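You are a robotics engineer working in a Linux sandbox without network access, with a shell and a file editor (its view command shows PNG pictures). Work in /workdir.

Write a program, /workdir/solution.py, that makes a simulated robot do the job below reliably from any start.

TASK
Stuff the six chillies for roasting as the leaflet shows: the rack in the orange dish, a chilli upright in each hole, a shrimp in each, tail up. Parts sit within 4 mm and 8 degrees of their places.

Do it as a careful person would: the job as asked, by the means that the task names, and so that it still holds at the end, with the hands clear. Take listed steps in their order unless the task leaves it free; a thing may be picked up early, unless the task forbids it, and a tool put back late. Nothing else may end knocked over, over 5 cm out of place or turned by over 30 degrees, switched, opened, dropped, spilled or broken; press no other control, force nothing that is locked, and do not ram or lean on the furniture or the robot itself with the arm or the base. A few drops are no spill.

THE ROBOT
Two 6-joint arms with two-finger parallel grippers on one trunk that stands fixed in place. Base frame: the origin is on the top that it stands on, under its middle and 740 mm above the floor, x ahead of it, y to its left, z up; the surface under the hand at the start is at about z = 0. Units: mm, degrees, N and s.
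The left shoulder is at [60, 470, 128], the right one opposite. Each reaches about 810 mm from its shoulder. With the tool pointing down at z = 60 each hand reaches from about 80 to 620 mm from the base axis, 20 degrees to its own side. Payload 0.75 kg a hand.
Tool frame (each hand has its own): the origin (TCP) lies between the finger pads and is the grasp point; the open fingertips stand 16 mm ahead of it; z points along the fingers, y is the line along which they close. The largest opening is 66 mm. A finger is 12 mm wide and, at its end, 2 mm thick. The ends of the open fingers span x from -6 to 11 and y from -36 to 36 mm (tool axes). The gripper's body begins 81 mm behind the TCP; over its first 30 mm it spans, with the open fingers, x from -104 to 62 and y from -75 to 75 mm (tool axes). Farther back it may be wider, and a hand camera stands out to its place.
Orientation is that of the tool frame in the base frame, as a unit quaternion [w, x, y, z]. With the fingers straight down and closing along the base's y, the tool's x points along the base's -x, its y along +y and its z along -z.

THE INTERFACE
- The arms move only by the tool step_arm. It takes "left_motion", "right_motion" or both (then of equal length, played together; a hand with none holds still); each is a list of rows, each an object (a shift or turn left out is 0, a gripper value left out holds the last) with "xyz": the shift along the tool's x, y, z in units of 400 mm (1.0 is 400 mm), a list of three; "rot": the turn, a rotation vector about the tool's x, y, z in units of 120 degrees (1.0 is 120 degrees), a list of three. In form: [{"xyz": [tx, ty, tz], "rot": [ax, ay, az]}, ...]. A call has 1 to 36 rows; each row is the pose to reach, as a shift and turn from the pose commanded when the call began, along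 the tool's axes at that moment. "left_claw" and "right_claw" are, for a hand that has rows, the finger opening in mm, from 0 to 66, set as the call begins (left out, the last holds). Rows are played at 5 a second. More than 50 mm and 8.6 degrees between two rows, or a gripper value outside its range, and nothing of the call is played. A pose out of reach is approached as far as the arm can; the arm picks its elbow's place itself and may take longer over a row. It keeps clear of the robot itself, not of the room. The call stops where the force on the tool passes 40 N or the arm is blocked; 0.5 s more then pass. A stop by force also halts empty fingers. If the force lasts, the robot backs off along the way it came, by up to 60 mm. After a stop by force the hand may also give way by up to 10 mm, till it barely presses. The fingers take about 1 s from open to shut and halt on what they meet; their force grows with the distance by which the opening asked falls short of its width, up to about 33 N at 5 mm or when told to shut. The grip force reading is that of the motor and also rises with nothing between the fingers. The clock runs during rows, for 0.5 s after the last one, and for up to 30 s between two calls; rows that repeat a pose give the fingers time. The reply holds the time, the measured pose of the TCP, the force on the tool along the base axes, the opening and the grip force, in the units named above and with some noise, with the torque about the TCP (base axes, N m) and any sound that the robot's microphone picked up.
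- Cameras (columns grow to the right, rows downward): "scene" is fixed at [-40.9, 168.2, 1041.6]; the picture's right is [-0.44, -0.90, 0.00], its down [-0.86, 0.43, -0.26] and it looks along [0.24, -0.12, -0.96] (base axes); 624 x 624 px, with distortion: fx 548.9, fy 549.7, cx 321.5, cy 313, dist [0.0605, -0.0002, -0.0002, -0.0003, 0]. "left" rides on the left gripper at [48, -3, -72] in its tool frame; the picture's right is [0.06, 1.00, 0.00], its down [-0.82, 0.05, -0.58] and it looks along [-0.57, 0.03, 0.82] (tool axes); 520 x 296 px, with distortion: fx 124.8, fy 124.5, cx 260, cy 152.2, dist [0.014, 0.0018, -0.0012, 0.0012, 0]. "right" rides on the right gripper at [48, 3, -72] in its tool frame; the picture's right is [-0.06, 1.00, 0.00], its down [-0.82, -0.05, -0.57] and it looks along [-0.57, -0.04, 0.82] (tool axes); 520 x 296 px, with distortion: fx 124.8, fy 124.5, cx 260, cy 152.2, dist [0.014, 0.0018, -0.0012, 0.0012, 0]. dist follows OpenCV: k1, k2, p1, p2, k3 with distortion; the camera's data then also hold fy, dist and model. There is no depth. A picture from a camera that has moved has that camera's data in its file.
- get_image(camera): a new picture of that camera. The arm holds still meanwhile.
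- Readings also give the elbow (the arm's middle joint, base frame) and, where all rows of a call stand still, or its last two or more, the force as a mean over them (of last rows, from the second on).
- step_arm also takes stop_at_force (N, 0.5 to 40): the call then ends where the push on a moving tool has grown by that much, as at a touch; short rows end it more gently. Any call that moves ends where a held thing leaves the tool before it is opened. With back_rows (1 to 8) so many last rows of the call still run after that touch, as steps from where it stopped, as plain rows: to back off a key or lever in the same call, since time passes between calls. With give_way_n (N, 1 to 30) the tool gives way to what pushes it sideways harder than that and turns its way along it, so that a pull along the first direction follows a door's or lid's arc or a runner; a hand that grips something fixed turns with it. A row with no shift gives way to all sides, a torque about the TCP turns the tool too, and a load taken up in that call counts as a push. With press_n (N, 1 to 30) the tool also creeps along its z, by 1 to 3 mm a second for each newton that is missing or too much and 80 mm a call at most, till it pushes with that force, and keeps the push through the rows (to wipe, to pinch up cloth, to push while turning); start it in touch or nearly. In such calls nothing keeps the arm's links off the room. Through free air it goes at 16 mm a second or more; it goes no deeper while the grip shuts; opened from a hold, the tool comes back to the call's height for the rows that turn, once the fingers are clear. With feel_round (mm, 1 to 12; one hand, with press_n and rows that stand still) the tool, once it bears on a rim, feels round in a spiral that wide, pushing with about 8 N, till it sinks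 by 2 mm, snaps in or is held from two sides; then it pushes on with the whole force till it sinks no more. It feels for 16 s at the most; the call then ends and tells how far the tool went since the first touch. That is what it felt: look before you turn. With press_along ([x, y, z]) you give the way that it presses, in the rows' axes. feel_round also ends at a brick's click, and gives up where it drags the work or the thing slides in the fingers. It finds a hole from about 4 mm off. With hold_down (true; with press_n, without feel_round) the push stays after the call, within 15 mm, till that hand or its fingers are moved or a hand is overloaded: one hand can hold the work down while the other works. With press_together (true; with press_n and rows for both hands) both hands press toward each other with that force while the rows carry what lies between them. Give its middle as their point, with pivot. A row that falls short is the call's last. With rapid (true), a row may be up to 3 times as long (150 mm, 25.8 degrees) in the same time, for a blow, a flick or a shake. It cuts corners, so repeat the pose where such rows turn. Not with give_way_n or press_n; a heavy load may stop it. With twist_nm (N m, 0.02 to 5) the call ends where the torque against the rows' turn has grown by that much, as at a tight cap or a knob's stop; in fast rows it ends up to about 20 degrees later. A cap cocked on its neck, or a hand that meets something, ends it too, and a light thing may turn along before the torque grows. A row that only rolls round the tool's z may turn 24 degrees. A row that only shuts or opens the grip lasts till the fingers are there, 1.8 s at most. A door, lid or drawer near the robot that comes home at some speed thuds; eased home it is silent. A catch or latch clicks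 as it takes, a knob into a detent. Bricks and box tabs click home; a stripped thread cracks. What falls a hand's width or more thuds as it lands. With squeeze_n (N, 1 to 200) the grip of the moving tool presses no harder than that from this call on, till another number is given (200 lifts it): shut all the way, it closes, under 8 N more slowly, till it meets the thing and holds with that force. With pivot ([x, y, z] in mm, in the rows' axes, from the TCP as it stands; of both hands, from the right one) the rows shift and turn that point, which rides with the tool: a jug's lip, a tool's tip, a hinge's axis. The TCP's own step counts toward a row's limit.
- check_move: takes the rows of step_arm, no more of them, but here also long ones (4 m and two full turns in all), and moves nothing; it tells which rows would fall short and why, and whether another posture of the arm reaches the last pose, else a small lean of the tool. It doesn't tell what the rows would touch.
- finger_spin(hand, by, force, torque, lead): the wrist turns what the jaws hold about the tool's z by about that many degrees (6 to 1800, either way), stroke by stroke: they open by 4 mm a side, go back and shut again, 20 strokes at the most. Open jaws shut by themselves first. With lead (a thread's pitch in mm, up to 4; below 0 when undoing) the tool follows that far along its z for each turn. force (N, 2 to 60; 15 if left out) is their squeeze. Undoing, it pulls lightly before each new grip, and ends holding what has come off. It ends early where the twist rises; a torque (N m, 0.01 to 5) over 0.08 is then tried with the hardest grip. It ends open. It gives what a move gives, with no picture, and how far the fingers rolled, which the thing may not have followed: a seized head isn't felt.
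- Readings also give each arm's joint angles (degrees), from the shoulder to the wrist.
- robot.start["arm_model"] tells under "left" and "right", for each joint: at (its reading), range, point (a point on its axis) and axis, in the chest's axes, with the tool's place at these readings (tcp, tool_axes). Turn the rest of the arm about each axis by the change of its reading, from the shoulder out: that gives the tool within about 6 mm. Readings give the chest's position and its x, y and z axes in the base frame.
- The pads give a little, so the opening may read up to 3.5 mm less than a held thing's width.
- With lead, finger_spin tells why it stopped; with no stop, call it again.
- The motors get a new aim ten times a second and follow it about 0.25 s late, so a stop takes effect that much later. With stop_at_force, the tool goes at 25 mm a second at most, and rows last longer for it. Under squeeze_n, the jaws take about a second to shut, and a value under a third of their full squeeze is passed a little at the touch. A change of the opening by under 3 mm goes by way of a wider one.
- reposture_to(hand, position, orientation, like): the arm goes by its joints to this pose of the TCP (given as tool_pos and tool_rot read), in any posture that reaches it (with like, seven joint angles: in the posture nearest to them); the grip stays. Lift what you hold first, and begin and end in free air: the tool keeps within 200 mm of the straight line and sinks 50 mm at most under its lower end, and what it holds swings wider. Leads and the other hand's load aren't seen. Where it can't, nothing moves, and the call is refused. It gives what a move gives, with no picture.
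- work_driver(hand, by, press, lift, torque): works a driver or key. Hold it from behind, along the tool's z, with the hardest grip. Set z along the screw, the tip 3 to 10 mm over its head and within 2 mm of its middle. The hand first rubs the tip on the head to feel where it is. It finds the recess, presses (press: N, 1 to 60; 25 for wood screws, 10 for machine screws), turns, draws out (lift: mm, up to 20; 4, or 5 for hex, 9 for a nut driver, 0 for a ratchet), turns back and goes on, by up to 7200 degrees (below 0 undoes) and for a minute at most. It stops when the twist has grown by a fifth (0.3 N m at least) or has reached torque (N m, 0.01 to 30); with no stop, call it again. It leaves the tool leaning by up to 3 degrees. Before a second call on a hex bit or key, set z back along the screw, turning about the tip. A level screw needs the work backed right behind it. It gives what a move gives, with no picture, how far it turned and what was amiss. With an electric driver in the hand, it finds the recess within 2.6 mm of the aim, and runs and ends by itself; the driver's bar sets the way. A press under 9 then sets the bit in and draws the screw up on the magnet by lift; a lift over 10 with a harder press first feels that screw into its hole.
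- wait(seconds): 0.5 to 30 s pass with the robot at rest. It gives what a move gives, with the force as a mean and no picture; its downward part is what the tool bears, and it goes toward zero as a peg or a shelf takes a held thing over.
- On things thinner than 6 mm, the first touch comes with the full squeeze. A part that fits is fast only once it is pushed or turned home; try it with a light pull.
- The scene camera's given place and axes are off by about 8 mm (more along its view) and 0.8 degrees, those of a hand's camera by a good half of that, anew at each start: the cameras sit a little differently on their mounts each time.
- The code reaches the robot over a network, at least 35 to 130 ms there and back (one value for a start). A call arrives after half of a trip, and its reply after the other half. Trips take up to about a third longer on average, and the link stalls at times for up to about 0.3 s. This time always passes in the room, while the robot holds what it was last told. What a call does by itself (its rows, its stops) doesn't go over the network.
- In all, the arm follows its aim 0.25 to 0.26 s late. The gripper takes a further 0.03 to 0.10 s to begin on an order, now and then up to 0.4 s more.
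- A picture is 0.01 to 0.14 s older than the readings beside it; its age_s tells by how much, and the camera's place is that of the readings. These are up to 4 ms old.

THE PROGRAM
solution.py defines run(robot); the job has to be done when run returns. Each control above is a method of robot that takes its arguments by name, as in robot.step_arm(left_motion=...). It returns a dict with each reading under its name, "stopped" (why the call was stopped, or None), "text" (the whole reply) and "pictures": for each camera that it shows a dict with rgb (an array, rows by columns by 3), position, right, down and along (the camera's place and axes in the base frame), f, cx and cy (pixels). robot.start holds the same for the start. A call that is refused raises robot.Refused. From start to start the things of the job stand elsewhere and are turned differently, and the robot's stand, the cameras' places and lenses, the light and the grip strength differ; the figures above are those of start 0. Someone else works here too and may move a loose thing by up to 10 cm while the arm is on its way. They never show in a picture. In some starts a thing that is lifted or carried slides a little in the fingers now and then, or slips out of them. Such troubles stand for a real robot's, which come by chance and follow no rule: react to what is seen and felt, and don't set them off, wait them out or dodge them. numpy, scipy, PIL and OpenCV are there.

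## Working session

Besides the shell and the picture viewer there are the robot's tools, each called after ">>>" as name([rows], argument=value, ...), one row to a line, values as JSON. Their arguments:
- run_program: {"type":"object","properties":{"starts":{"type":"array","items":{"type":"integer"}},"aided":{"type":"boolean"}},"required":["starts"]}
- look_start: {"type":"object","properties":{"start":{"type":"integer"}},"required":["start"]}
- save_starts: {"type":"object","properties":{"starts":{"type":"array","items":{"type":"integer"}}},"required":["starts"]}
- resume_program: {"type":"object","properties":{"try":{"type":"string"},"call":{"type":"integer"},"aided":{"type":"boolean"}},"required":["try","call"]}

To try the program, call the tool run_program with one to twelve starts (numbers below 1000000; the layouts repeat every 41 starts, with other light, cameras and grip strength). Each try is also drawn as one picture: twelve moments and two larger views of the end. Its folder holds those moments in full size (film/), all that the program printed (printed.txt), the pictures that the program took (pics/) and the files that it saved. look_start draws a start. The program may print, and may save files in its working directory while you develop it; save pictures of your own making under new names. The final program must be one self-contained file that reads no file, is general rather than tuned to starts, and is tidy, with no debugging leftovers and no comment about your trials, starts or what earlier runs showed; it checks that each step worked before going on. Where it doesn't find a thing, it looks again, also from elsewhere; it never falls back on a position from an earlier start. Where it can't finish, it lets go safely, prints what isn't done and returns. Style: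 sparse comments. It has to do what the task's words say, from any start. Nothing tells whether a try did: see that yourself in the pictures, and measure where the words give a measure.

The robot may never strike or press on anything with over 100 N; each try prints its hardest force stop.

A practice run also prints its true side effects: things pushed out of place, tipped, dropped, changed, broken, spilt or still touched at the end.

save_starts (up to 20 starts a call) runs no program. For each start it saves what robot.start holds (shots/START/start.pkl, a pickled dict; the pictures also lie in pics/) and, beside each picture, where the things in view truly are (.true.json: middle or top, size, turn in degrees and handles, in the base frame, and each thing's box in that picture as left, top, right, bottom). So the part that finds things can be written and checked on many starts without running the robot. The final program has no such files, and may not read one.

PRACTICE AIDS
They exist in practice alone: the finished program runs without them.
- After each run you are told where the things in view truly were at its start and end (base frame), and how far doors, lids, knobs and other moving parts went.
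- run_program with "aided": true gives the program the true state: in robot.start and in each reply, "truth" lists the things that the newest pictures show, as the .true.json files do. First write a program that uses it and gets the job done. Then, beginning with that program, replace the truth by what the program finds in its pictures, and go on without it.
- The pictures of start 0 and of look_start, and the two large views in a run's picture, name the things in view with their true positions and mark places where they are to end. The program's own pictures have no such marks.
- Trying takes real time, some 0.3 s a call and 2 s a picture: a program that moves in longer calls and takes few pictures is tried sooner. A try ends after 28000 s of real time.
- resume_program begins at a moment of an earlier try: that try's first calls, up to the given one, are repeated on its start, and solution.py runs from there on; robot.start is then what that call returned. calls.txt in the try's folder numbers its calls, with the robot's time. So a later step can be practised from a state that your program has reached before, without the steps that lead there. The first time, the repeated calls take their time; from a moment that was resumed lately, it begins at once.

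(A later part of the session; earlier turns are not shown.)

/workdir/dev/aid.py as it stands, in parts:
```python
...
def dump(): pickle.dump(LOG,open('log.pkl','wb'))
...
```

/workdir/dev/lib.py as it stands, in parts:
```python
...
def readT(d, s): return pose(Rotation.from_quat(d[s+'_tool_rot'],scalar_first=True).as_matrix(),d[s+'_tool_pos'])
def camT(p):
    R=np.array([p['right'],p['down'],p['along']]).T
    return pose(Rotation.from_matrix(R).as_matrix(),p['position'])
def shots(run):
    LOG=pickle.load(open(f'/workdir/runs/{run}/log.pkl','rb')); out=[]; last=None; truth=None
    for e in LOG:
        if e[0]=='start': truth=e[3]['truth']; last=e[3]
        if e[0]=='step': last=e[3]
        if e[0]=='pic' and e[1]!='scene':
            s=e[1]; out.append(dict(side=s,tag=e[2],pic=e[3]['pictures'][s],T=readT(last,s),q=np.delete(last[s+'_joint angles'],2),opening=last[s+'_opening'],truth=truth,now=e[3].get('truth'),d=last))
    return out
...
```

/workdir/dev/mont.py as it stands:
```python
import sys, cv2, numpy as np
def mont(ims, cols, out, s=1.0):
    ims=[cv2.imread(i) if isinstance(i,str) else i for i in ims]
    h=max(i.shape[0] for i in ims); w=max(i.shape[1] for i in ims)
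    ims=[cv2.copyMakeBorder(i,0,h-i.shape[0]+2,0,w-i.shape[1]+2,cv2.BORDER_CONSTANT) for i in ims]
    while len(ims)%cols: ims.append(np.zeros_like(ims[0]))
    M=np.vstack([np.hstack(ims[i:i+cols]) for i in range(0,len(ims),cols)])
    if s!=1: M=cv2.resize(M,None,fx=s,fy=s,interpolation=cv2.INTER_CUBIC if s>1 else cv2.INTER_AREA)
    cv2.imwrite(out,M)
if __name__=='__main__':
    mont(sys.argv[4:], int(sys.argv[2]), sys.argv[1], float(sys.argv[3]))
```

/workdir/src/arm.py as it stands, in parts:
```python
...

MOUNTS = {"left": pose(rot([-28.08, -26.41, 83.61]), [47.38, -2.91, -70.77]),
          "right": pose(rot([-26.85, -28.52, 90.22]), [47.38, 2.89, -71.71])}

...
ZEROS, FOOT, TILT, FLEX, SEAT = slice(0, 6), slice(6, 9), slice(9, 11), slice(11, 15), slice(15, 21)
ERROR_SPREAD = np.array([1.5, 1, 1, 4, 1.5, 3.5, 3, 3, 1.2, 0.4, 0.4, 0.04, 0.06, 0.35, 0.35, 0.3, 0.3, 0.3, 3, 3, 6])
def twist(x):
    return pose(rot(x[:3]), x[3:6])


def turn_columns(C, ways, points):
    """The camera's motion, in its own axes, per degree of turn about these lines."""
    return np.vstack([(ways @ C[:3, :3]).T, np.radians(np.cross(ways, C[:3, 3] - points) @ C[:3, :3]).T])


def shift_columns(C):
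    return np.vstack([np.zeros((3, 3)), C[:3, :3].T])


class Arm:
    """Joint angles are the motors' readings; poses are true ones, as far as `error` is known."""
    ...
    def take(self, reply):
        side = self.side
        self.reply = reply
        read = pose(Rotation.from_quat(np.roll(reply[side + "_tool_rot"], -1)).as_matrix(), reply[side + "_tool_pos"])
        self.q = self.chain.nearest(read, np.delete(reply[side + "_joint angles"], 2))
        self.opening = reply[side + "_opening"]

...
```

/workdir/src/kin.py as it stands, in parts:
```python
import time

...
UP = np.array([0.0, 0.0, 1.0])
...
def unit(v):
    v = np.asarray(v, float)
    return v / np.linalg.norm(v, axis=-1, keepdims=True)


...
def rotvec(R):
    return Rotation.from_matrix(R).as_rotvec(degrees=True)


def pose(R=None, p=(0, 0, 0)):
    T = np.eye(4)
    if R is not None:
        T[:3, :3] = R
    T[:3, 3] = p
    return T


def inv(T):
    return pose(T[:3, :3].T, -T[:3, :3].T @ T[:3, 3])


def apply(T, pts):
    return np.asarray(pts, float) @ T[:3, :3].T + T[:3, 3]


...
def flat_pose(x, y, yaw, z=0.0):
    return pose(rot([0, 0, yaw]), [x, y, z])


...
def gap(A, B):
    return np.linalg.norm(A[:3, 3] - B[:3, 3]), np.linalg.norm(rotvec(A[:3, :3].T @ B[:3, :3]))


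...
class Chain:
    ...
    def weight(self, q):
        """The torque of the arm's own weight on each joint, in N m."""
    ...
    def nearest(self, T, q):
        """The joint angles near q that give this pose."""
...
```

View /workdir/v/a.png

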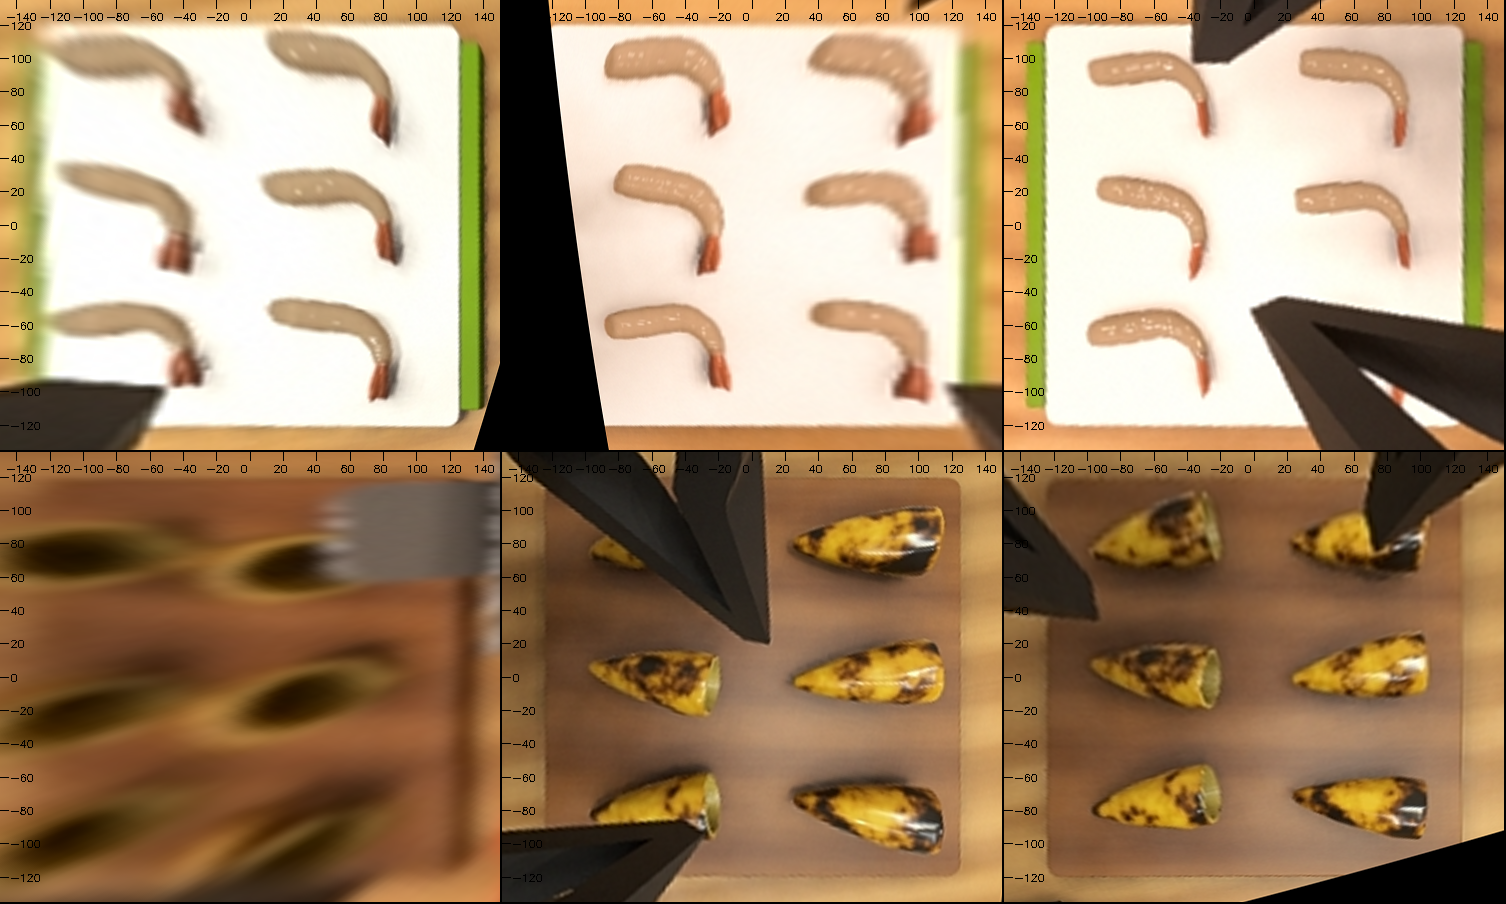

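```bash
cd /workdir && cat > dev/t.py <<'EOF'
exec(open('/workdir/dev/lib.py').read())
np.set_printoptions(precision=4)
for s in('left','right'):
    X=[]
    for i in range(0,40,2):
        d=pickle.load(open(f'shots/{i}/start.pkl','rb')); M=inv(readT(d,s))@camT(d['pictures'][s]); X.append(np.r_[rotvec(M[:3,:3]),M[:3,3]])
    print(np.mean(X,0),np.std(X,0))
print({k:v for k,v in d['pictures']['left'].items() if k!='rgb'}, d['left_tool_rot'],d['left_tool_pos'])
EOF
python3 dev/t.py
```

```text
[-28.0867 -26.4195  83.6029  47.5091  -2.8792 -70.8063] [0.0619 0.0853 0.0475 0.809  0.4479 0.6227]
[-26.852  -28.5284  90.2135  47.3371   2.849  -71.6126] [0.0611 0.078  0.0452 0.6698 0.406  0.5216]
{'position': array([307.9, 449.5, 350.6]), 'right': array([-0.0618,  0.9981,  0.0041]), 'down': array([0.8239, 0.0487, 0.5647]), 'along': array([ 0.5634,  0.0383, -0.8253]), 'f': 124.8, 'cx': 260.0, 'cy': 152.2, 'fy': 124.5, 'dist': array([ 0.014 ,  0.0018, -0.0012,  0.0012,  0.    ]), 'model': 'radial', 'age_s': 0.031} [-0.007, -0.001, 1.0, 0.002] [354.5, 453.1, 279.0]
```

```bash
cd /workdir && cat > dev/t.py <<'EOF'
exec(open('/workdir/dev/lib.py').read())
np.set_printoptions(precision=3)
for r in(0,3,9,38):
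  S=shots(f'005_start{r}'); d=pickle.load(open(f'shots/{r}/start.pkl','rb'))
  for side in('left','right'):
    X=[(lambda M:np.r_[rotvec(M[:3,:3]),M[:3,3]])(inv(s['T'])@camT(s['pic'])) for s in S if s['side']==side]; M=inv(readT(d,side))@camT(d['pictures'][side])
    print(r,side,np.mean(X,0),np.std(X,0),'start',M[:3,3])
EOF
python3 dev/t.py
```

```text
0 left [-28.092 -26.415  83.603  47.682  -2.834 -71.018] [0.079 0.077 0.05  0.367 0.37  0.157] start [ 47.553  -2.465 -71.25 ]
0 right [-26.884 -28.488  90.167  47.53    2.636 -71.793] [0.088 0.042 0.059 0.323 0.31  0.158] start [ 47.85    2.775 -71.663]
3 left [-28.093 -26.425  83.625  47.493  -2.934 -71.175] [0.094 0.069 0.05  0.36  0.3   0.195] start [ 47.163  -3.338 -71.17 ]
3 right [-26.902 -28.462  90.214  47.448   3.122 -71.769] [0.068 0.081 0.047 0.302 0.193 0.194] start [ 47.071   3.163 -71.747]
9 left [-28.097 -26.368  83.662  47.49   -2.545 -71.109] [0.05  0.052 0.04  0.365 0.167 0.187] start [ 48.094  -2.632 -70.958]
9 right [-26.877 -28.488  90.248  47.642   2.608 -71.834] [0.056 0.057 0.037 0.306 0.384 0.147] start [ 47.821   2.023 -71.844]
38 left [-28.092 -26.451  83.623  47.415  -2.952 -71.014] [0.055 0.055 0.045 0.31  0.4   0.18 ] start [ 47.605  -3.221 -70.954]
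38 right [-26.856 -28.532  90.166  47.373   2.511 -71.723] [0.069 0.051 0.032 0.373 0.361 0.223] start [ 46.995   3.098 -71.662]
```

```bash
cd /workdir && sed -i 's/\[47.38, -2.91, -70.77\]/[47.5, -2.85, -71.05]/; s/\[47.38, 2.89, -71.71\]/[47.45, 2.75, -71.75]/' src/arm.py && cat > src/vision.py <<'EOF'


# ---------------------------------------------------------------- pictures

def sample(image, px):
    flat = np.asarray(px, np.float32).reshape(-1, 2)
    grid = np.zeros((len(flat) // 512 + 1, 512, 2), np.float32)
    grid.reshape(-1, 2)[:len(flat)] = flat
    out = cv2.remap(image, grid, None, cv2.INTER_LINEAR, borderMode=cv2.BORDER_REPLICATE)
    return out.reshape((-1,) + image.shape[2:])[:len(flat)].reshape(np.shape(px)[:-1] + image.shape[2:])


def ramp(value, low, high):
    return np.clip((value - low) / (high - low), 0, 1)


def find_edges(image, px, normal, reach):
    """Offset along each normal of the clearest edge nearby, and its contrast. In a grey image, only rises count."""
    s = np.arange(-reach - 1.5, reach + 1.51, 0.5)
    side = normal[:, ::-1] * [1, -1]
    line = px[:, None] + s[None, :, None] * normal[:, None]
    profile = sum(sample(image, line + k * side[:, None]) for k in (-1, 0, 1)) / 3
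    step = profile[:, 4:] - profile[:, :-4]
    if image.ndim == 2:
        g = np.maximum(step, 0)
    else:
        g = np.linalg.norm(step, axis=2) / (60 + profile.mean(axis=(1, 2)))[:, None]
    s = s[3:-3]
    before, here, after = g[:, :-2], g[:, 1:-1], g[:, 2:]
    score = np.sqrt(here) * ((here >= before) & (here > after)) * np.exp(-0.5 * (s / reach) ** 2)
    rows, k = np.arange(len(px)), score.argmax(axis=1)
    a, b, c = before[rows, k], here[rows, k], after[rows, k]
    offset = s[k] + 0.25 * np.clip((c - a) / np.maximum(2 * b - a - c, 1e-6), -1, 1)
    return offset, b * (score[rows, k] > 0)


def best_of_draws(score, cov, rounds=6, draws=300):
    """Cross-entropy search for the highest score, round zero."""
    rng = np.random.default_rng(0)
    values, vectors = np.linalg.eigh(cov)
    root = vectors * np.sqrt(np.maximum(values, 0))
    mean, spread = np.zeros(len(cov)), np.eye(len(cov))
    for k in range(rounds):
        Z = mean + rng.standard_normal((draws * (1 if k else 3), len(cov))) @ np.linalg.cholesky(spread).T
        Z[0] = mean
        elite = Z[np.argsort(0.15 * (Z * Z).sum(1) - score(Z @ root.T))[:draws // 12]]
        mean, spread = elite.mean(0), 1.2 * np.cov(elite.T) + 0.002 * np.eye(len(cov))
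    return root @ elite[0]


def untwisted(pts, twists):
    """Camera-frame points as they are seen after each of these camera motions."""
    return (pts[None] - twists[:, None, 3:]) @ Rotation.from_rotvec(twists[:, :3], degrees=True).as_matrix()


class View:
    """A picture from a hand's camera, whose pose is C."""

    def __init__(self, arm, pic):
        self.arm, self.opening = arm, arm.opening
        self.rgb = np.asarray(pic["rgb"], np.float32)
        self.soft = cv2.GaussianBlur(self.rgb, (0, 0), 0.6)
        self.size = np.array(self.rgb.shape[1::-1])
        self.focal = np.array([pic["f"], pic.get("fy", pic["f"])], float)
        self.centre = np.array([pic["cx"], pic["cy"]], float)
        self.dist = np.asarray(pic.get("dist", np.zeros(5)), float)
        axes = Rotation.from_matrix(np.array([pic["right"], pic["down"], pic["along"]], float).T).as_matrix()
        self.q = arm.chain.nearest(pose(axes, pic["position"]) @ inv(MOUNTS[arm.side]), arm.q)
        self.C = arm.camera(self.q, arm.error)[0]
        self.mask_fingers()

    def project(self, pts):
        z = np.maximum(pts[..., 2], 0.3 * np.hypot(pts[..., 0], pts[..., 1]) + 1e-6)
        x, y = pts[..., 0] / z, pts[..., 1] / z
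        k1, k2, p1, p2, k3 = self.dist
        r2 = x * x + y * y
        k = 1 + r2 * (k1 + r2 * (k2 + r2 * k3))
        u = x * k + 2 * p1 * x * y + p2 * (r2 + 2 * x * x)
        v = y * k + p1 * (r2 + 2 * y * y) + 2 * p2 * x * y
        return np.stack([u, v], -1) * self.focal + self.centre

    def pixels(self, pts):
        return self.project(apply(inv(self.C), pts))

    def clear(self, px, margin=3):
        inside = np.all((px >= margin) & (px <= self.size - 1 - margin), axis=-1)
        return inside & (sample(self.fingers, px) < 0.5)

    def mask_fingers(self):
        mask, to_camera = np.zeros(self.rgb.shape[:2], np.float32), inv(self.arm.mount)
        for s in (1, -1):
            corners = np.array([[-22.8, 6.1, -44], [-0.7, 0, 16], [9.5, 0, 16], [19.5, 22, -34]])
            back, b, a, d = self.project(apply(to_camera, (corners + [0, self.opening / 2, 0]) * [1, s, 1]))
            outline = [b, a, d, d + [s * 400, 0], [d[0] + s * 400, 400], b + 3 * (back - b)]
            cv2.fillPoly(mask, [np.round(outline).astype(np.int32)], 1)
        mask[255:] = 1
        self.fingers = cv2.dilate(mask, np.ones((5, 5)))

    def trace(self, edges, to_camera):
        """Edge points in the camera's frame, their pixels, and the edges' normals in the picture."""
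        pts = apply(to_camera, edges[:, 0])
        px = self.project(pts)
        along = unit(self.project(pts + 0.5 * edges[:, 1] @ to_camera[:3, :3].T) - px + 1e-9)
        return pts, px, along[:, ::-1] * [1, -1]

    def slopes(self, pts, normal):
        """Pixels along each normal per unit of the camera's motion."""
        n = normal * self.focal / pts[:, 2:]
        a = np.c_[n, -(n * pts[:, :2]).sum(1) / pts[:, 2]]
        return np.c_[np.radians(np.cross(a, pts)), -a]

    @cached_property
    def gradients(self):
        blurred = cv2.GaussianBlur(self.rgb, (0, 0), 1.2)
        scale = 8 * (60 + blurred.mean(axis=2, keepdims=True))
        gx, gy = cv2.Sobel(blurred, -1, 1, 0) / scale, cv2.Sobel(blurred, -1, 0, 1) / scale
        return np.dstack([(gx * gx).sum(2), 2 * (gx * gy).sum(2), (gy * gy).sum(2)]) * (1 - self.fingers[..., None])

    def edge_strength(self, px, normal):
        terms = np.stack([normal[..., 0] ** 2, normal[..., 0] * normal[..., 1], normal[..., 1] ** 2], -1)
        strength = np.sqrt(np.maximum((sample(self.gradients, px) * terms).sum(-1), 0))
        return np.minimum(strength / 0.07, 1) * np.all((px >= 0) & (px < self.size), axis=-1)

    @cached_property
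    def colours(self):
        """Redness, yellowness and brightness, as logarithms, against those of the wooden top."""
        r, g, b = np.log(self.soft + 8).transpose(2, 0, 1)
        tones = np.dstack([r - g, g - b, g])
        some = tones[::3, ::3][self.fingers[::3, ::3] == 0]
        wood = some[(np.abs(some[:, 0] - 0.35) < 0.2) & (some[:, 1] > 0.42) & (some[:, 1] < 1.0) & (some[:, 2] > 4)]
        return tones - (np.median(wood, axis=0) if len(wood) > 100 else np.float32([0.34, 0.55, 4.9]))


def segment(a, b, spacing=6.0):
    a, b = np.asarray(a, float), np.asarray(b, float)
    n = max(2, int(np.linalg.norm(b - a) / spacing))
    pts = a + (b - a) * ((np.arange(n) + 0.5) / n)[:, None]
    return np.stack([pts, np.tile(unit(b - a), (n, 1))], 1)


def circle(centre, radius, n=18):
    a = 2 * np.pi * (np.arange(n) + 0.5) / n
    c, s = np.cos(a), np.sin(a)
    return np.stack([np.asarray(centre, float) + radius * np.c_[c, s, 0 * a], np.c_[-s, c, 0 * a]], 1)


def rectangle(half_x, half_y, z, corner, skip=0.0, spacing=6.0):
    """Anticlockwise, without the corners and without the middles of the short sides."""
    x, y = half_x - corner, half_y - corner
    half = np.vstack([segment([half_x, -y, z], [half_x, -skip, z], spacing), segment([half_x, skip, z], [half_x, y, z], spacing),
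                      segment([x, half_y, z], [-x, half_y, z], spacing)])
    return np.vstack([half, half * [-1, -1, 1]])


def finger_edges(opening):
    tip, heel, back, outer = np.array([[9.5, 0, 16], [-0.7, 0, 16], [-22.8, 6.1, -44], [17.4, 17.8, -24]]) + [0, opening / 2, 0]
    one = np.vstack([segment(tip, heel, 1.7)[1:-1], segment(heel, back, 2.7)[1:-1], segment(outer, tip, 2.3)[1:-1]])
    return np.vstack([one, one * [[1, -1, 1], [-1, 1, -1]]])
EOF
sed -i 's/^import time$/from functools import cached_property/' src/kin.py
cat > src/world.py <<'EOF'


# ------------------------------------------------------------------- world

DECK, BOARD = 42.1, 8.0
HOLES = np.array([[x, y, DECK] for y in (29.0, -29.0) for x in (-57.0, 0.0, 57.0)])
EDGES = {"dish": rectangle(95.8, 63.9, 26.3, 10, skip=33),
         "rack": np.vstack([rectangle(93, 58.1, DECK, 4, skip=27)] + [circle(hole, 15.35) for hole in HOLES]),
         "chilli board": rectangle(125, 120, BOARD, 10, spacing=8),
         "shrimp board": rectangle(125, 120.1, BOARD, 12, spacing=8)}
FAR_SIDES_ONLY = ("dish", "chilli board")
SPOTS = {name: slice(42 + 3 * k, 45 + 3 * k) for k, name in enumerate(EDGES)}
ARMS = {"left": slice(0, 21), "right": slice(21, 42)}
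JITTER = slice(54, 60)


class World:
    """One Kalman filter over the errors of both arms and the places of dish, rack and boards."""

    def __init__(self, arms):
        self.arms = arms
        self.x = np.zeros(60)
        self.P = np.diag(np.r_[ERROR_SPREAD, ERROR_SPREAD, np.ones(18)] ** 2)
        self.height = dict.fromkeys(EDGES, 0.0)
        self.known = set()

    def spot(self, name, x=None):
        return flat_pose(*(self.x if x is None else x)[SPOTS[name]], self.height[name])

    def keep(self, x, P):
        self.x, self.P = x, P
        for arm in self.arms:
            arm.error = x[ARMS[arm.side]].copy()

    def loosen(self, name, mm, deg):
        self.P[SPOTS[name], SPOTS[name]] += np.diag([mm, mm, deg]) ** 2

    def camera(self, view, x):
        C, own = view.arm.camera(view.q, x[ARMS[view.arm.side]])
        J = np.zeros((6, len(x)))
        J[:, ARMS[view.arm.side]], J[:, JITTER] = own, np.eye(6)
        return C @ twist(x[JITTER]), J

    def relative(self, name, C, J, x):
        """How the camera moves against a thing, for each entry of the state."""
        J = J.copy()
        J[:, SPOTS[name]] = -np.c_[shift_columns(C)[:, :2], turn_columns(C, UP[None], self.spot(name, x)[:3, 3])]
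        return J

    @staticmethod
    def solve(x0, P, x, J, miss, weight):
        """One step of the iterated update."""
        H = J.T @ (J * weight[:, None])
        after = np.linalg.solve(np.eye(len(x)) + P @ H, P)
        return x0 + after @ (J.T @ (weight * miss) + H @ (x - x0)), (after + after.T) / 2

    def seat_camera(self, view):
        """Find how the camera sits on the hand, from the outline of the fingers."""
        arm, edges = view.arm, finger_edges(view.opening)
        seat = np.arange(len(self.x))[ARMS[arm.side]][SEAT]
        x, P = self.x.copy(), self.P
        grey = view.soft.mean(axis=2)
        if P[seat[-1], seat[-1]] > 4:
            bright = cv2.GaussianBlur(np.sqrt(np.minimum(view.soft.max(axis=2), 140)), (0, 0), 1.5)
            pts, _, normal = view.trace(edges, inv(arm.mount))

            def score(twists):
                px = view.project(untwisted(pts, twists))
                return (sample(bright, px - 2 * normal) - sample(bright, px + 2 * normal)).sum(1)

            x[seat] += best_of_draws(score, 1.5 * P[np.ix_(seat, seat)], draws=200)
        for reach in (4, 3, 2, 2):
            pts, px, normal = view.trace(edges, inv(MOUNTS[arm.side] @ twist(x[seat])))
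            offset, contrast = find_edges(grey, px, -normal, reach)
            J = np.zeros((len(px), len(x)))
            J[:, seat] = view.slopes(pts, -normal)
            x, P = self.solve(self.x, self.P, x, J, offset, (contrast > 14) / (1 + (4 * offset / reach) ** 2) / 0.6 ** 2)
        found = np.mean((contrast > 14) & (np.abs(offset) < 0.6)) > 0.6
        if found:
            self.keep(x, P)
            view.C = arm.camera(view.q, arm.error)[0]
            view.mask_fingers()
        return found

    def in_sight(self, view, name, C, x, hidden):
        T, edges = self.spot(name, x), EDGES[name]
        pts, px, _ = view.trace(edges, inv(C) @ T)
        distance = np.linalg.norm(pts, axis=1)
        ok = view.clear(px, 4) & (pts[:, 2] > 0.4 * distance) & (C[2, 3] - T[2, 3] - edges[:, 0, 2] > 0.3 * distance)
        if name in FAR_SIDES_ONLY:
            ok &= ((apply(inv(T), C[:3, 3]) - edges[:, 0]) * np.cross(edges[:, 1], UP)).sum(1) < 0
        if hidden is not None and ok.any():
            ok[ok] = ~hidden(name, C[:3, 3], apply(T, edges[ok, 0]))
        return edges[ok]

    def match(self, view, names, x0, P0, hidden):
        """The state that lays these things' edges on the picture, and for each the edges in sight and those met."""
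        x, P = x0.copy(), P0
        C, J = self.camera(view, x)
        parts = {name: self.in_sight(view, name, C, x, hidden) for name in names}
        parts = {name: edges for name, edges in parts.items() if len(edges) >= 12}
        if not parts:
            return x, P, {}
        traces = {name: view.trace(edges, inv(C) @ self.spot(name, x)) for name, edges in parts.items()}
        links = {name: self.relative(name, C, J, x) for name in parts}
        rows = np.vstack([view.slopes(traces[name][0], traces[name][2]) @ links[name] for name in parts])
        doubt = np.sqrt(np.percentile(((rows @ P) * rows).sum(1), 80))
        if doubt > 1.5:
            values, vectors = np.linalg.eigh(P)
            root = vectors * np.sqrt(np.maximum(values, 0))
            basis = root @ np.linalg.svd(rows @ root, full_matrices=False)[2][:9].T

            def score(Z):
                return sum(view.edge_strength(view.project(untwisted(pts[::2], Z @ (links[name] @ basis).T)), normal[::2]).sum(1)
                           for name, (pts, _, normal) in traces.items())

            x = x + basis @ best_of_draws(score, 1.3 * np.eye(9))
        for reach in (4, 4, 3, 2, 2):
            C, J = self.camera(view, x)
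            rows, misses, weights, tally = [], [], [], {}
            for name, edges in parts.items():
                pts, px, normal = view.trace(edges, inv(C) @ self.spot(name, x))
                offset, contrast = find_edges(view.soft, px, normal, reach)
                clear = view.clear(px)
                good = clear & (contrast > 0.07)
                rows.append(view.slopes(pts, normal) @ self.relative(name, C, J, x))
                misses.append(offset)
                weights.append(good / (1 + (4 * offset / reach) ** 2))
                tally[name] = (int(clear.sum()), int((good & (np.abs(offset) < 0.8)).sum()))
            x, P = self.solve(x0, P0, x, np.vstack(rows), np.concatenate(misses), np.concatenate(weights))
        return x, P, tally

    def prior(self):
        x, P = self.x.copy(), self.P.copy()
        x[JITTER], P[JITTER], P[:, JITTER] = 0, 0, 0
        P[JITTER, JITTER] = np.diag([0.05, 0.05, 0.05, 0.3, 0.3, 0.3]) ** 2
        return x, P

    def absorb(self, view, hidden=None):
        """Learn from a picture. Gives the things that it confirms and those that are not where they were."""
        names, missing = sorted(self.known), []
        while True:
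            x0, P0 = self.prior()
            x, P, tally = self.match(view, names, x0, P0, hidden)
            share = {name: (met + 2) / (count + 4) for name, (count, met) in tally.items()}
            worst = min(share, key=share.get, default=None)
            if worst is None or share[worst] > 0.5:
                break
            names.remove(worst)
            if tally[worst][0] >= 30 and share[worst] < 0.4:
                missing.append(worst)
        if tally:
            own = ARMS[view.arm.side]
            P[own, own] += np.diag(np.r_[ERROR_SPREAD[:15] * 0.01, np.zeros(6)] ** 2)
            self.keep(x, P)
        view.C = self.camera(view, x)[0]
        return {name: met for name, (_, met) in tally.items()}, missing

    def admit(self, view, name, guesses, hidden=None):
        """Try these places for a thing and keep the one whose edges the picture bears out best."""
        spot, best = SPOTS[name], None
        for guess in guesses:
            x, P = self.prior()
            x[spot], P[spot], P[:, spot] = guess, 0, 0
            C, J = self.camera(view, x)
            pts, _, normal = view.trace(EDGES[name], inv(C) @ self.spot(name, x))
            rows = view.slopes(pts, normal) @ self.relative(name, C, J, x)
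            link = np.eye(len(x))
            link[spot] = -np.linalg.lstsq(rows[:, spot], rows, rcond=None)[0]
            link[spot, spot] = 0
            P = link @ P @ link.T
            P[spot, spot] += np.diag([5, 5, 3.0]) ** 2
            x, P, tally = self.match(view, [name], x, P, hidden)
            count, met = tally.get(name, (0, 0))
            firm = np.sqrt(np.diag(self.relative(name, C, J, x) @ P @ self.relative(name, C, J, x).T))
            if met >= 28 and met > 0.68 * count and (best is None or met * met / count > best[0]):
                best = (met * met / count, x, P)
        if best is not None:
            self.keep(*best[1:])
            self.known.add(name)
            view.C = self.camera(view, self.x)[0]
        return best is not None
EOF
cat > dev/lib2.py <<'EOF'
import pickle, sys, glob, json, os, time
sys.path.insert(0,'/workdir/dev')
from mont import mont
for f in os.environ.get('PARTS','kin arm room vision world').split(): exec(open(f'/workdir/src/{f}.py').read())
np.set_printoptions(precision=2, suppress=True, linewidth=200)
TN={'dish':'roasting dish','rack':'chilli rack','chilli board':'chilli board','shrimp board':'shrimp board'}
def bgr(a): return np.ascontiguousarray(np.clip(a,0,255).astype(np.uint8)[...,::-1])
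def tpose(t): return flat_pose(t['centre'][0],t['centre'][1],t['yaw'])
def named(tr,n): return [t for t in tr if t['name']==n]
class Fake:
    def __init__(s,start): s.start=start
def events(run):
    """yields (index, kind, side, data)"""
    LOG=pickle.load(open(f'/workdir/runs/{run}/log.pkl','rb'))
    for i,e in enumerate(LOG):
        if len(e)==4: yield i,{'start':'start','step':'step','pic':'pic'}[e[0]],e[1],e[3]
        elif e[0]=='start': yield i,'start',None,e[2]
        elif e[0]=='get_image': yield i,'pic',e[1]['camera'],e[2]
        else: yield i,'step',None,e[2]
def big(view,s=2): return cv2.resize(bgr(view.rgb),None,fx=s,fy=s,interpolation=cv2.INTER_CUBIC)
def dots(im,px,s=2,col=(255,0,0),r=1):
    for p in px: cv2.circle(im,tuple(np.clip((p+0.5)*s-0.5,-999,9999).round().astype(int)),r,col,-1)
    return im
def rectify(view,T,z,hx,hy,res):
    xs=np.arange(-hx,hx,res); ys=np.arange(hy,-hy,-res)
    P=np.stack([*np.meshgrid(xs,ys),np.full((len(ys),len(xs)),z)],-1)
    return bgr(cv2.remap(view.rgb,view.pixels(apply(T,P)).astype(np.float32),None,cv2.INTER_CUBIC))
EOF
cat > dev/t.py <<'EOF'
exec(open('/workdir/dev/lib2.py').read())
out={}
for run in sys.argv[1:]:
  t0=time.time(); cnt={}
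  for i,kind,side,d in events(run):
    if kind=='start':
        A={s:Arm(Fake(d),s) for s in('left','right')}; W=World(list(A.values())); tr=d['truth']
        for s in A: print('seat',W.seat_camera(View(A[s],d['pictures'][s])),A[s].error[SEAT])
        seat={s:A[s].error[SEAT].copy() for s in A}
        for n in EDGES:
            t=named(tr,TN[n])[0]; W.x[SPOTS[n]]=[*t['centre'][:2],t['yaw']]; W.P[SPOTS[n],SPOTS[n]]=np.eye(3)*.3**2; W.known.add(n)
    elif kind=='step':
        for a in A.values(): a.take(d)
    elif side!='scene':
        v=View(A[side],d['pictures'][side]); C0=v.C
        if v.opening<60:
            if v.opening>15: W.seat_camera(v); seat[side]=A[side].error[SEAT].copy()
            continue
        r=W.absorb(v); D=(v.C@inv(v.arm.mount)), (C0@inv(v.arm.mount))
        cnt[side]=cnt.get(side,0)+1
        if cnt[side]<4 or gap(*D)[0]>1.5 or r[1]: print(i,side,cnt[side],r,'jump %.1f mm %.2f deg'%gap(*D))
  for s in A: print(s,A[s].error,'\n   seat moved',A[s].error[SEAT]-seat[s])
  print(run,time.time()-t0); out[run]=(W.x,W.P)
pickle.dump(out,open('dev/cal.pkl','wb'))
EOF
python3 dev/t.py 005_start0 005_start3 005_start9 005_start38
```

```text
seat True [ 0.06  0.04  0.71 -2.05  1.   -0.08]
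seat True [0.   0.   0.2  2.4  1.53 6.97]
4 left 1 ({'chilli board': 32, 'dish': 19, 'rack': 16}, []) jump 21.4 mm 2.92 deg
14 left 2 ({}, ['chilli board']) jump 0.0 mm 0.00 deg
17 left 3 ({}, ['dish', 'chilli board']) jump 0.0 mm 0.00 deg
20 left 4 ({}, ['chilli board']) jump 0.0 mm 0.00 deg
23 left 5 ({}, ['chilli board']) jump 0.0 mm 0.00 deg
26 left 6 ({'dish': 22}, ['rack', 'chilli board']) jump 1.8 mm 1.01 deg
29 left 7 ({}, ['chilli board']) jump 0.0 mm 0.00 deg
32 left 8 ({}, ['dish']) jump 0.0 mm 0.00 deg
35 left 9 ({}, ['chilli board']) jump 0.0 mm 0.00 deg
38 left 10 ({'dish': 36, 'shrimp board': 13}, ['rack']) jump 9.1 mm 0.57 deg
41 left 11 ({}, ['shrimp board']) jump 0.0 mm 0.00 deg
44 left 12 ({}, ['shrimp board', 'rack']) jump 0.0 mm 0.00 deg
47 left 13 ({'dish': 39}, ['rack', 'shrimp board']) jump 3.3 mm 0.26 deg
50 left 14 ({}, ['dish', 'rack']) jump 0.0 mm 0.00 deg
53 left 15 ({'dish': 18}, ['shrimp board', 'rack', 'chilli board']) jump 0.9 mm 0.20 deg
56 left 16 ({}, ['shrimp board', 'rack']) jump 0.0 mm 0.00 deg
59 left 17 ({}, ['shrimp board', 'rack', 'dish']) jump 0.0 mm 0.00 deg
62 left 18 ({}, ['shrimp board', 'rack']) jump 0.0 mm 0.00 deg
65 left 19 ({}, ['rack', 'dish']) jump 0.0 mm 0.00 deg
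68 left 20 ({}, ['shrimp board', 'rack']) jump 0.0 mm 0.00 deg
71 left 21 ({'dish': 37}, ['shrimp board', 'rack']) jump 1.9 mm 0.14 deg
74 left 22 ({}, ['rack']) jump 0.0 mm 0.00 deg
77 left 23 ({}, ['dish', 'rack', 'shrimp board']) jump 0.0 mm 0.00 deg
82 right 1 ({'dish': 23, 'shrimp board': 62}, []) jump 3.4 mm 1.52 deg
92 right 2 ({'shrimp board': 57}, []) jump 0.7 mm 0.49 deg
95 right 3 ({'shrimp board': 75}, []) jump 1.5 mm 0.13 deg
left [-0.22 -1.1  -1.82 -0.54  0.46  1.53 -8.83  5.98  1.5   0.05 -0.49 -0.   -0.03 -0.03 -0.04  0.28  0.14  0.74 -2.16  1.42 -0.26] 
   seat moved [ 0.2   0.08  0.02 -0.12  0.28 -0.06]
right [-0.16  0.41 -0.64  0.68  1.78 -1.    3.12 -1.11  1.1  -0.16  0.16 -0.03 -0.03  0.02 -0.   -0.2   0.11  0.25  2.27  1.33  7.04] 
   seat moved [-0.21  0.12  0.02 -0.16 -0.26  0.05]
005_start0 3.0859575271606445
seat True [ 0.11  0.14 -0.16 -5.31 -0.98  5.88]
seat True [-0.13  0.07  0.1  -1.07  3.11 -0.44]
4 left 1 ({'chilli board': 60, 'dish': 22}, []) jump 3.5 mm 2.58 deg
14 left 2 ({'chilli board': 63}, []) jump 3.1 mm 0.42 deg
17 left 3 ({'chilli board': 67}, []) jump 1.0 mm 0.14 deg
82 right 1 ({'rack': 50, 'shrimp board': 59}, []) jump 4.2 mm 2.79 deg
92 right 2 ({'shrimp board': 81}, []) jump 2.8 mm 0.69 deg
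95 right 3 ({'shrimp board': 75}, []) jump 0.5 mm 0.25 deg
left [ 0.06 -0.18 -0.41 -0.36 -0.68 -2.34 -4.25 -0.82  0.79  0.11  0.27  0.01  0.   -0.21 -0.05 -0.14  0.03 -0.18 -5.14 -1.14  5.81] 
   seat moved [-0.2  -0.16 -0.02  0.22 -0.22  0.04]
right [ 0.43  0.11 -0.09 -1.43 -1.09  3.05 -4.61  0.31  1.34 -0.2  -0.08 -0.01 -0.02  0.26  0.07 -0.32  0.1   0.11 -1.15  2.97 -0.45] 
   seat moved [-0.15  0.01  0.01 -0.02 -0.18 -0.03]
005_start3 1.3914463520050049
seat True [ 0.04 -0.13  0.07 -1.18 -3.12 -9.11]
seat True [ 0.01 -0.09 -0.11 -0.62  3.44 -0.75]
4 left 1 ({'chilli board': 77, 'dish': 26, 'rack': 89}, []) jump 3.3 mm 2.90 deg
14 left 2 ({'chilli board': 76}, []) jump 0.3 mm 0.30 deg
17 left 3 ({'chilli board': 84}, []) jump 0.3 mm 0.08 deg
20 left 4 ({'chilli board': 80}, []) jump 2.0 mm 0.34 deg
40 right 1 ({'shrimp board': 56}, ['rack']) jump 8.1 mm 9.58 deg
50 right 2 ({'shrimp board': 57}, []) jump 2.4 mm 0.35 deg
53 right 3 ({'rack': 26, 'shrimp board': 61}, []) jump 0.3 mm 0.17 deg
62 right 6 ({'shrimp board': 73}, []) jump 1.6 mm 0.56 deg
74 right 10 ({'dish': 59, 'rack': 110, 'shrimp board': 51}, []) jump 2.8 mm 0.44 deg
left [-0.99 -0.56  0.66  2.29 -0.47 -0.21  0.98  0.32 -0.36 -0.29 -0.14  0.03  0.01 -0.04 -0.11  0.   -0.41  0.09 -0.64 -3.05 -9.46] 
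   seat moved [-0.03 -0.14 -0.    0.24 -0.06  0.02]
right [ 1.49 -0.62 -0.03 -4.89  0.11 -5.81 -1.15  4.49  1.84 -0.45  0.63  0.02 -0.02  0.1   0.11 -0.22 -0.08 -0.09 -0.61  3.22 -0.62] 
   seat moved [-0.23  0.01  0.02  0.01 -0.31  0.08]
005_start9 1.4173991680145264
seat True [ 0.01  0.01 -0.32  2.72 -0.27 -9.97]
seat True [-0.02 -0.19 -0.12 -1.92  2.05 -7.63]
4 left 1 ({'chilli board': 61, 'dish': 14, 'rack': 92}, []) jump 1.5 mm 1.44 deg
14 left 2 ({'chilli board': 66, 'dish': 31, 'rack': 159, 'shrimp board': 30}, []) jump 0.9 mm 0.49 deg
17 left 3 ({'chilli board': 77}, []) jump 0.5 mm 0.24 deg
82 right 1 ({'shrimp board': 68}, []) jump 15.5 mm 6.67 deg
92 right 2 ({'shrimp board': 82}, []) jump 8.1 mm 1.01 deg
95 right 3 ({'dish': 29, 'shrimp board': 76}, []) jump 1.2 mm 0.28 deg
110 right 8 ({'dish': 17, 'shrimp board': 54}, ['rack']) jump 0.3 mm 0.22 deg
left [ -0.08   0.34   0.68   0.11  -1.45   0.5   -0.39   0.17   1.     0.04  -0.74   0.02  -0.02  -0.29  -0.29  -0.11  -0.47  -0.34   3.57  -0.32 -10.14] 
   seat moved [-0.09 -0.38  0.    0.66 -0.18  0.31]
right [-2.15 -0.09  0.02  6.82 -1.29 -0.05 -4.31 -6.16  2.23  0.37  0.13 -0.01  0.    0.13  0.36 -0.35 -0.18 -0.13 -1.95  1.71 -7.82] 
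   seat moved [-0.3   0.03  0.02 -0.04 -0.37 -0.14]
005_start38 1.661395788192749
```

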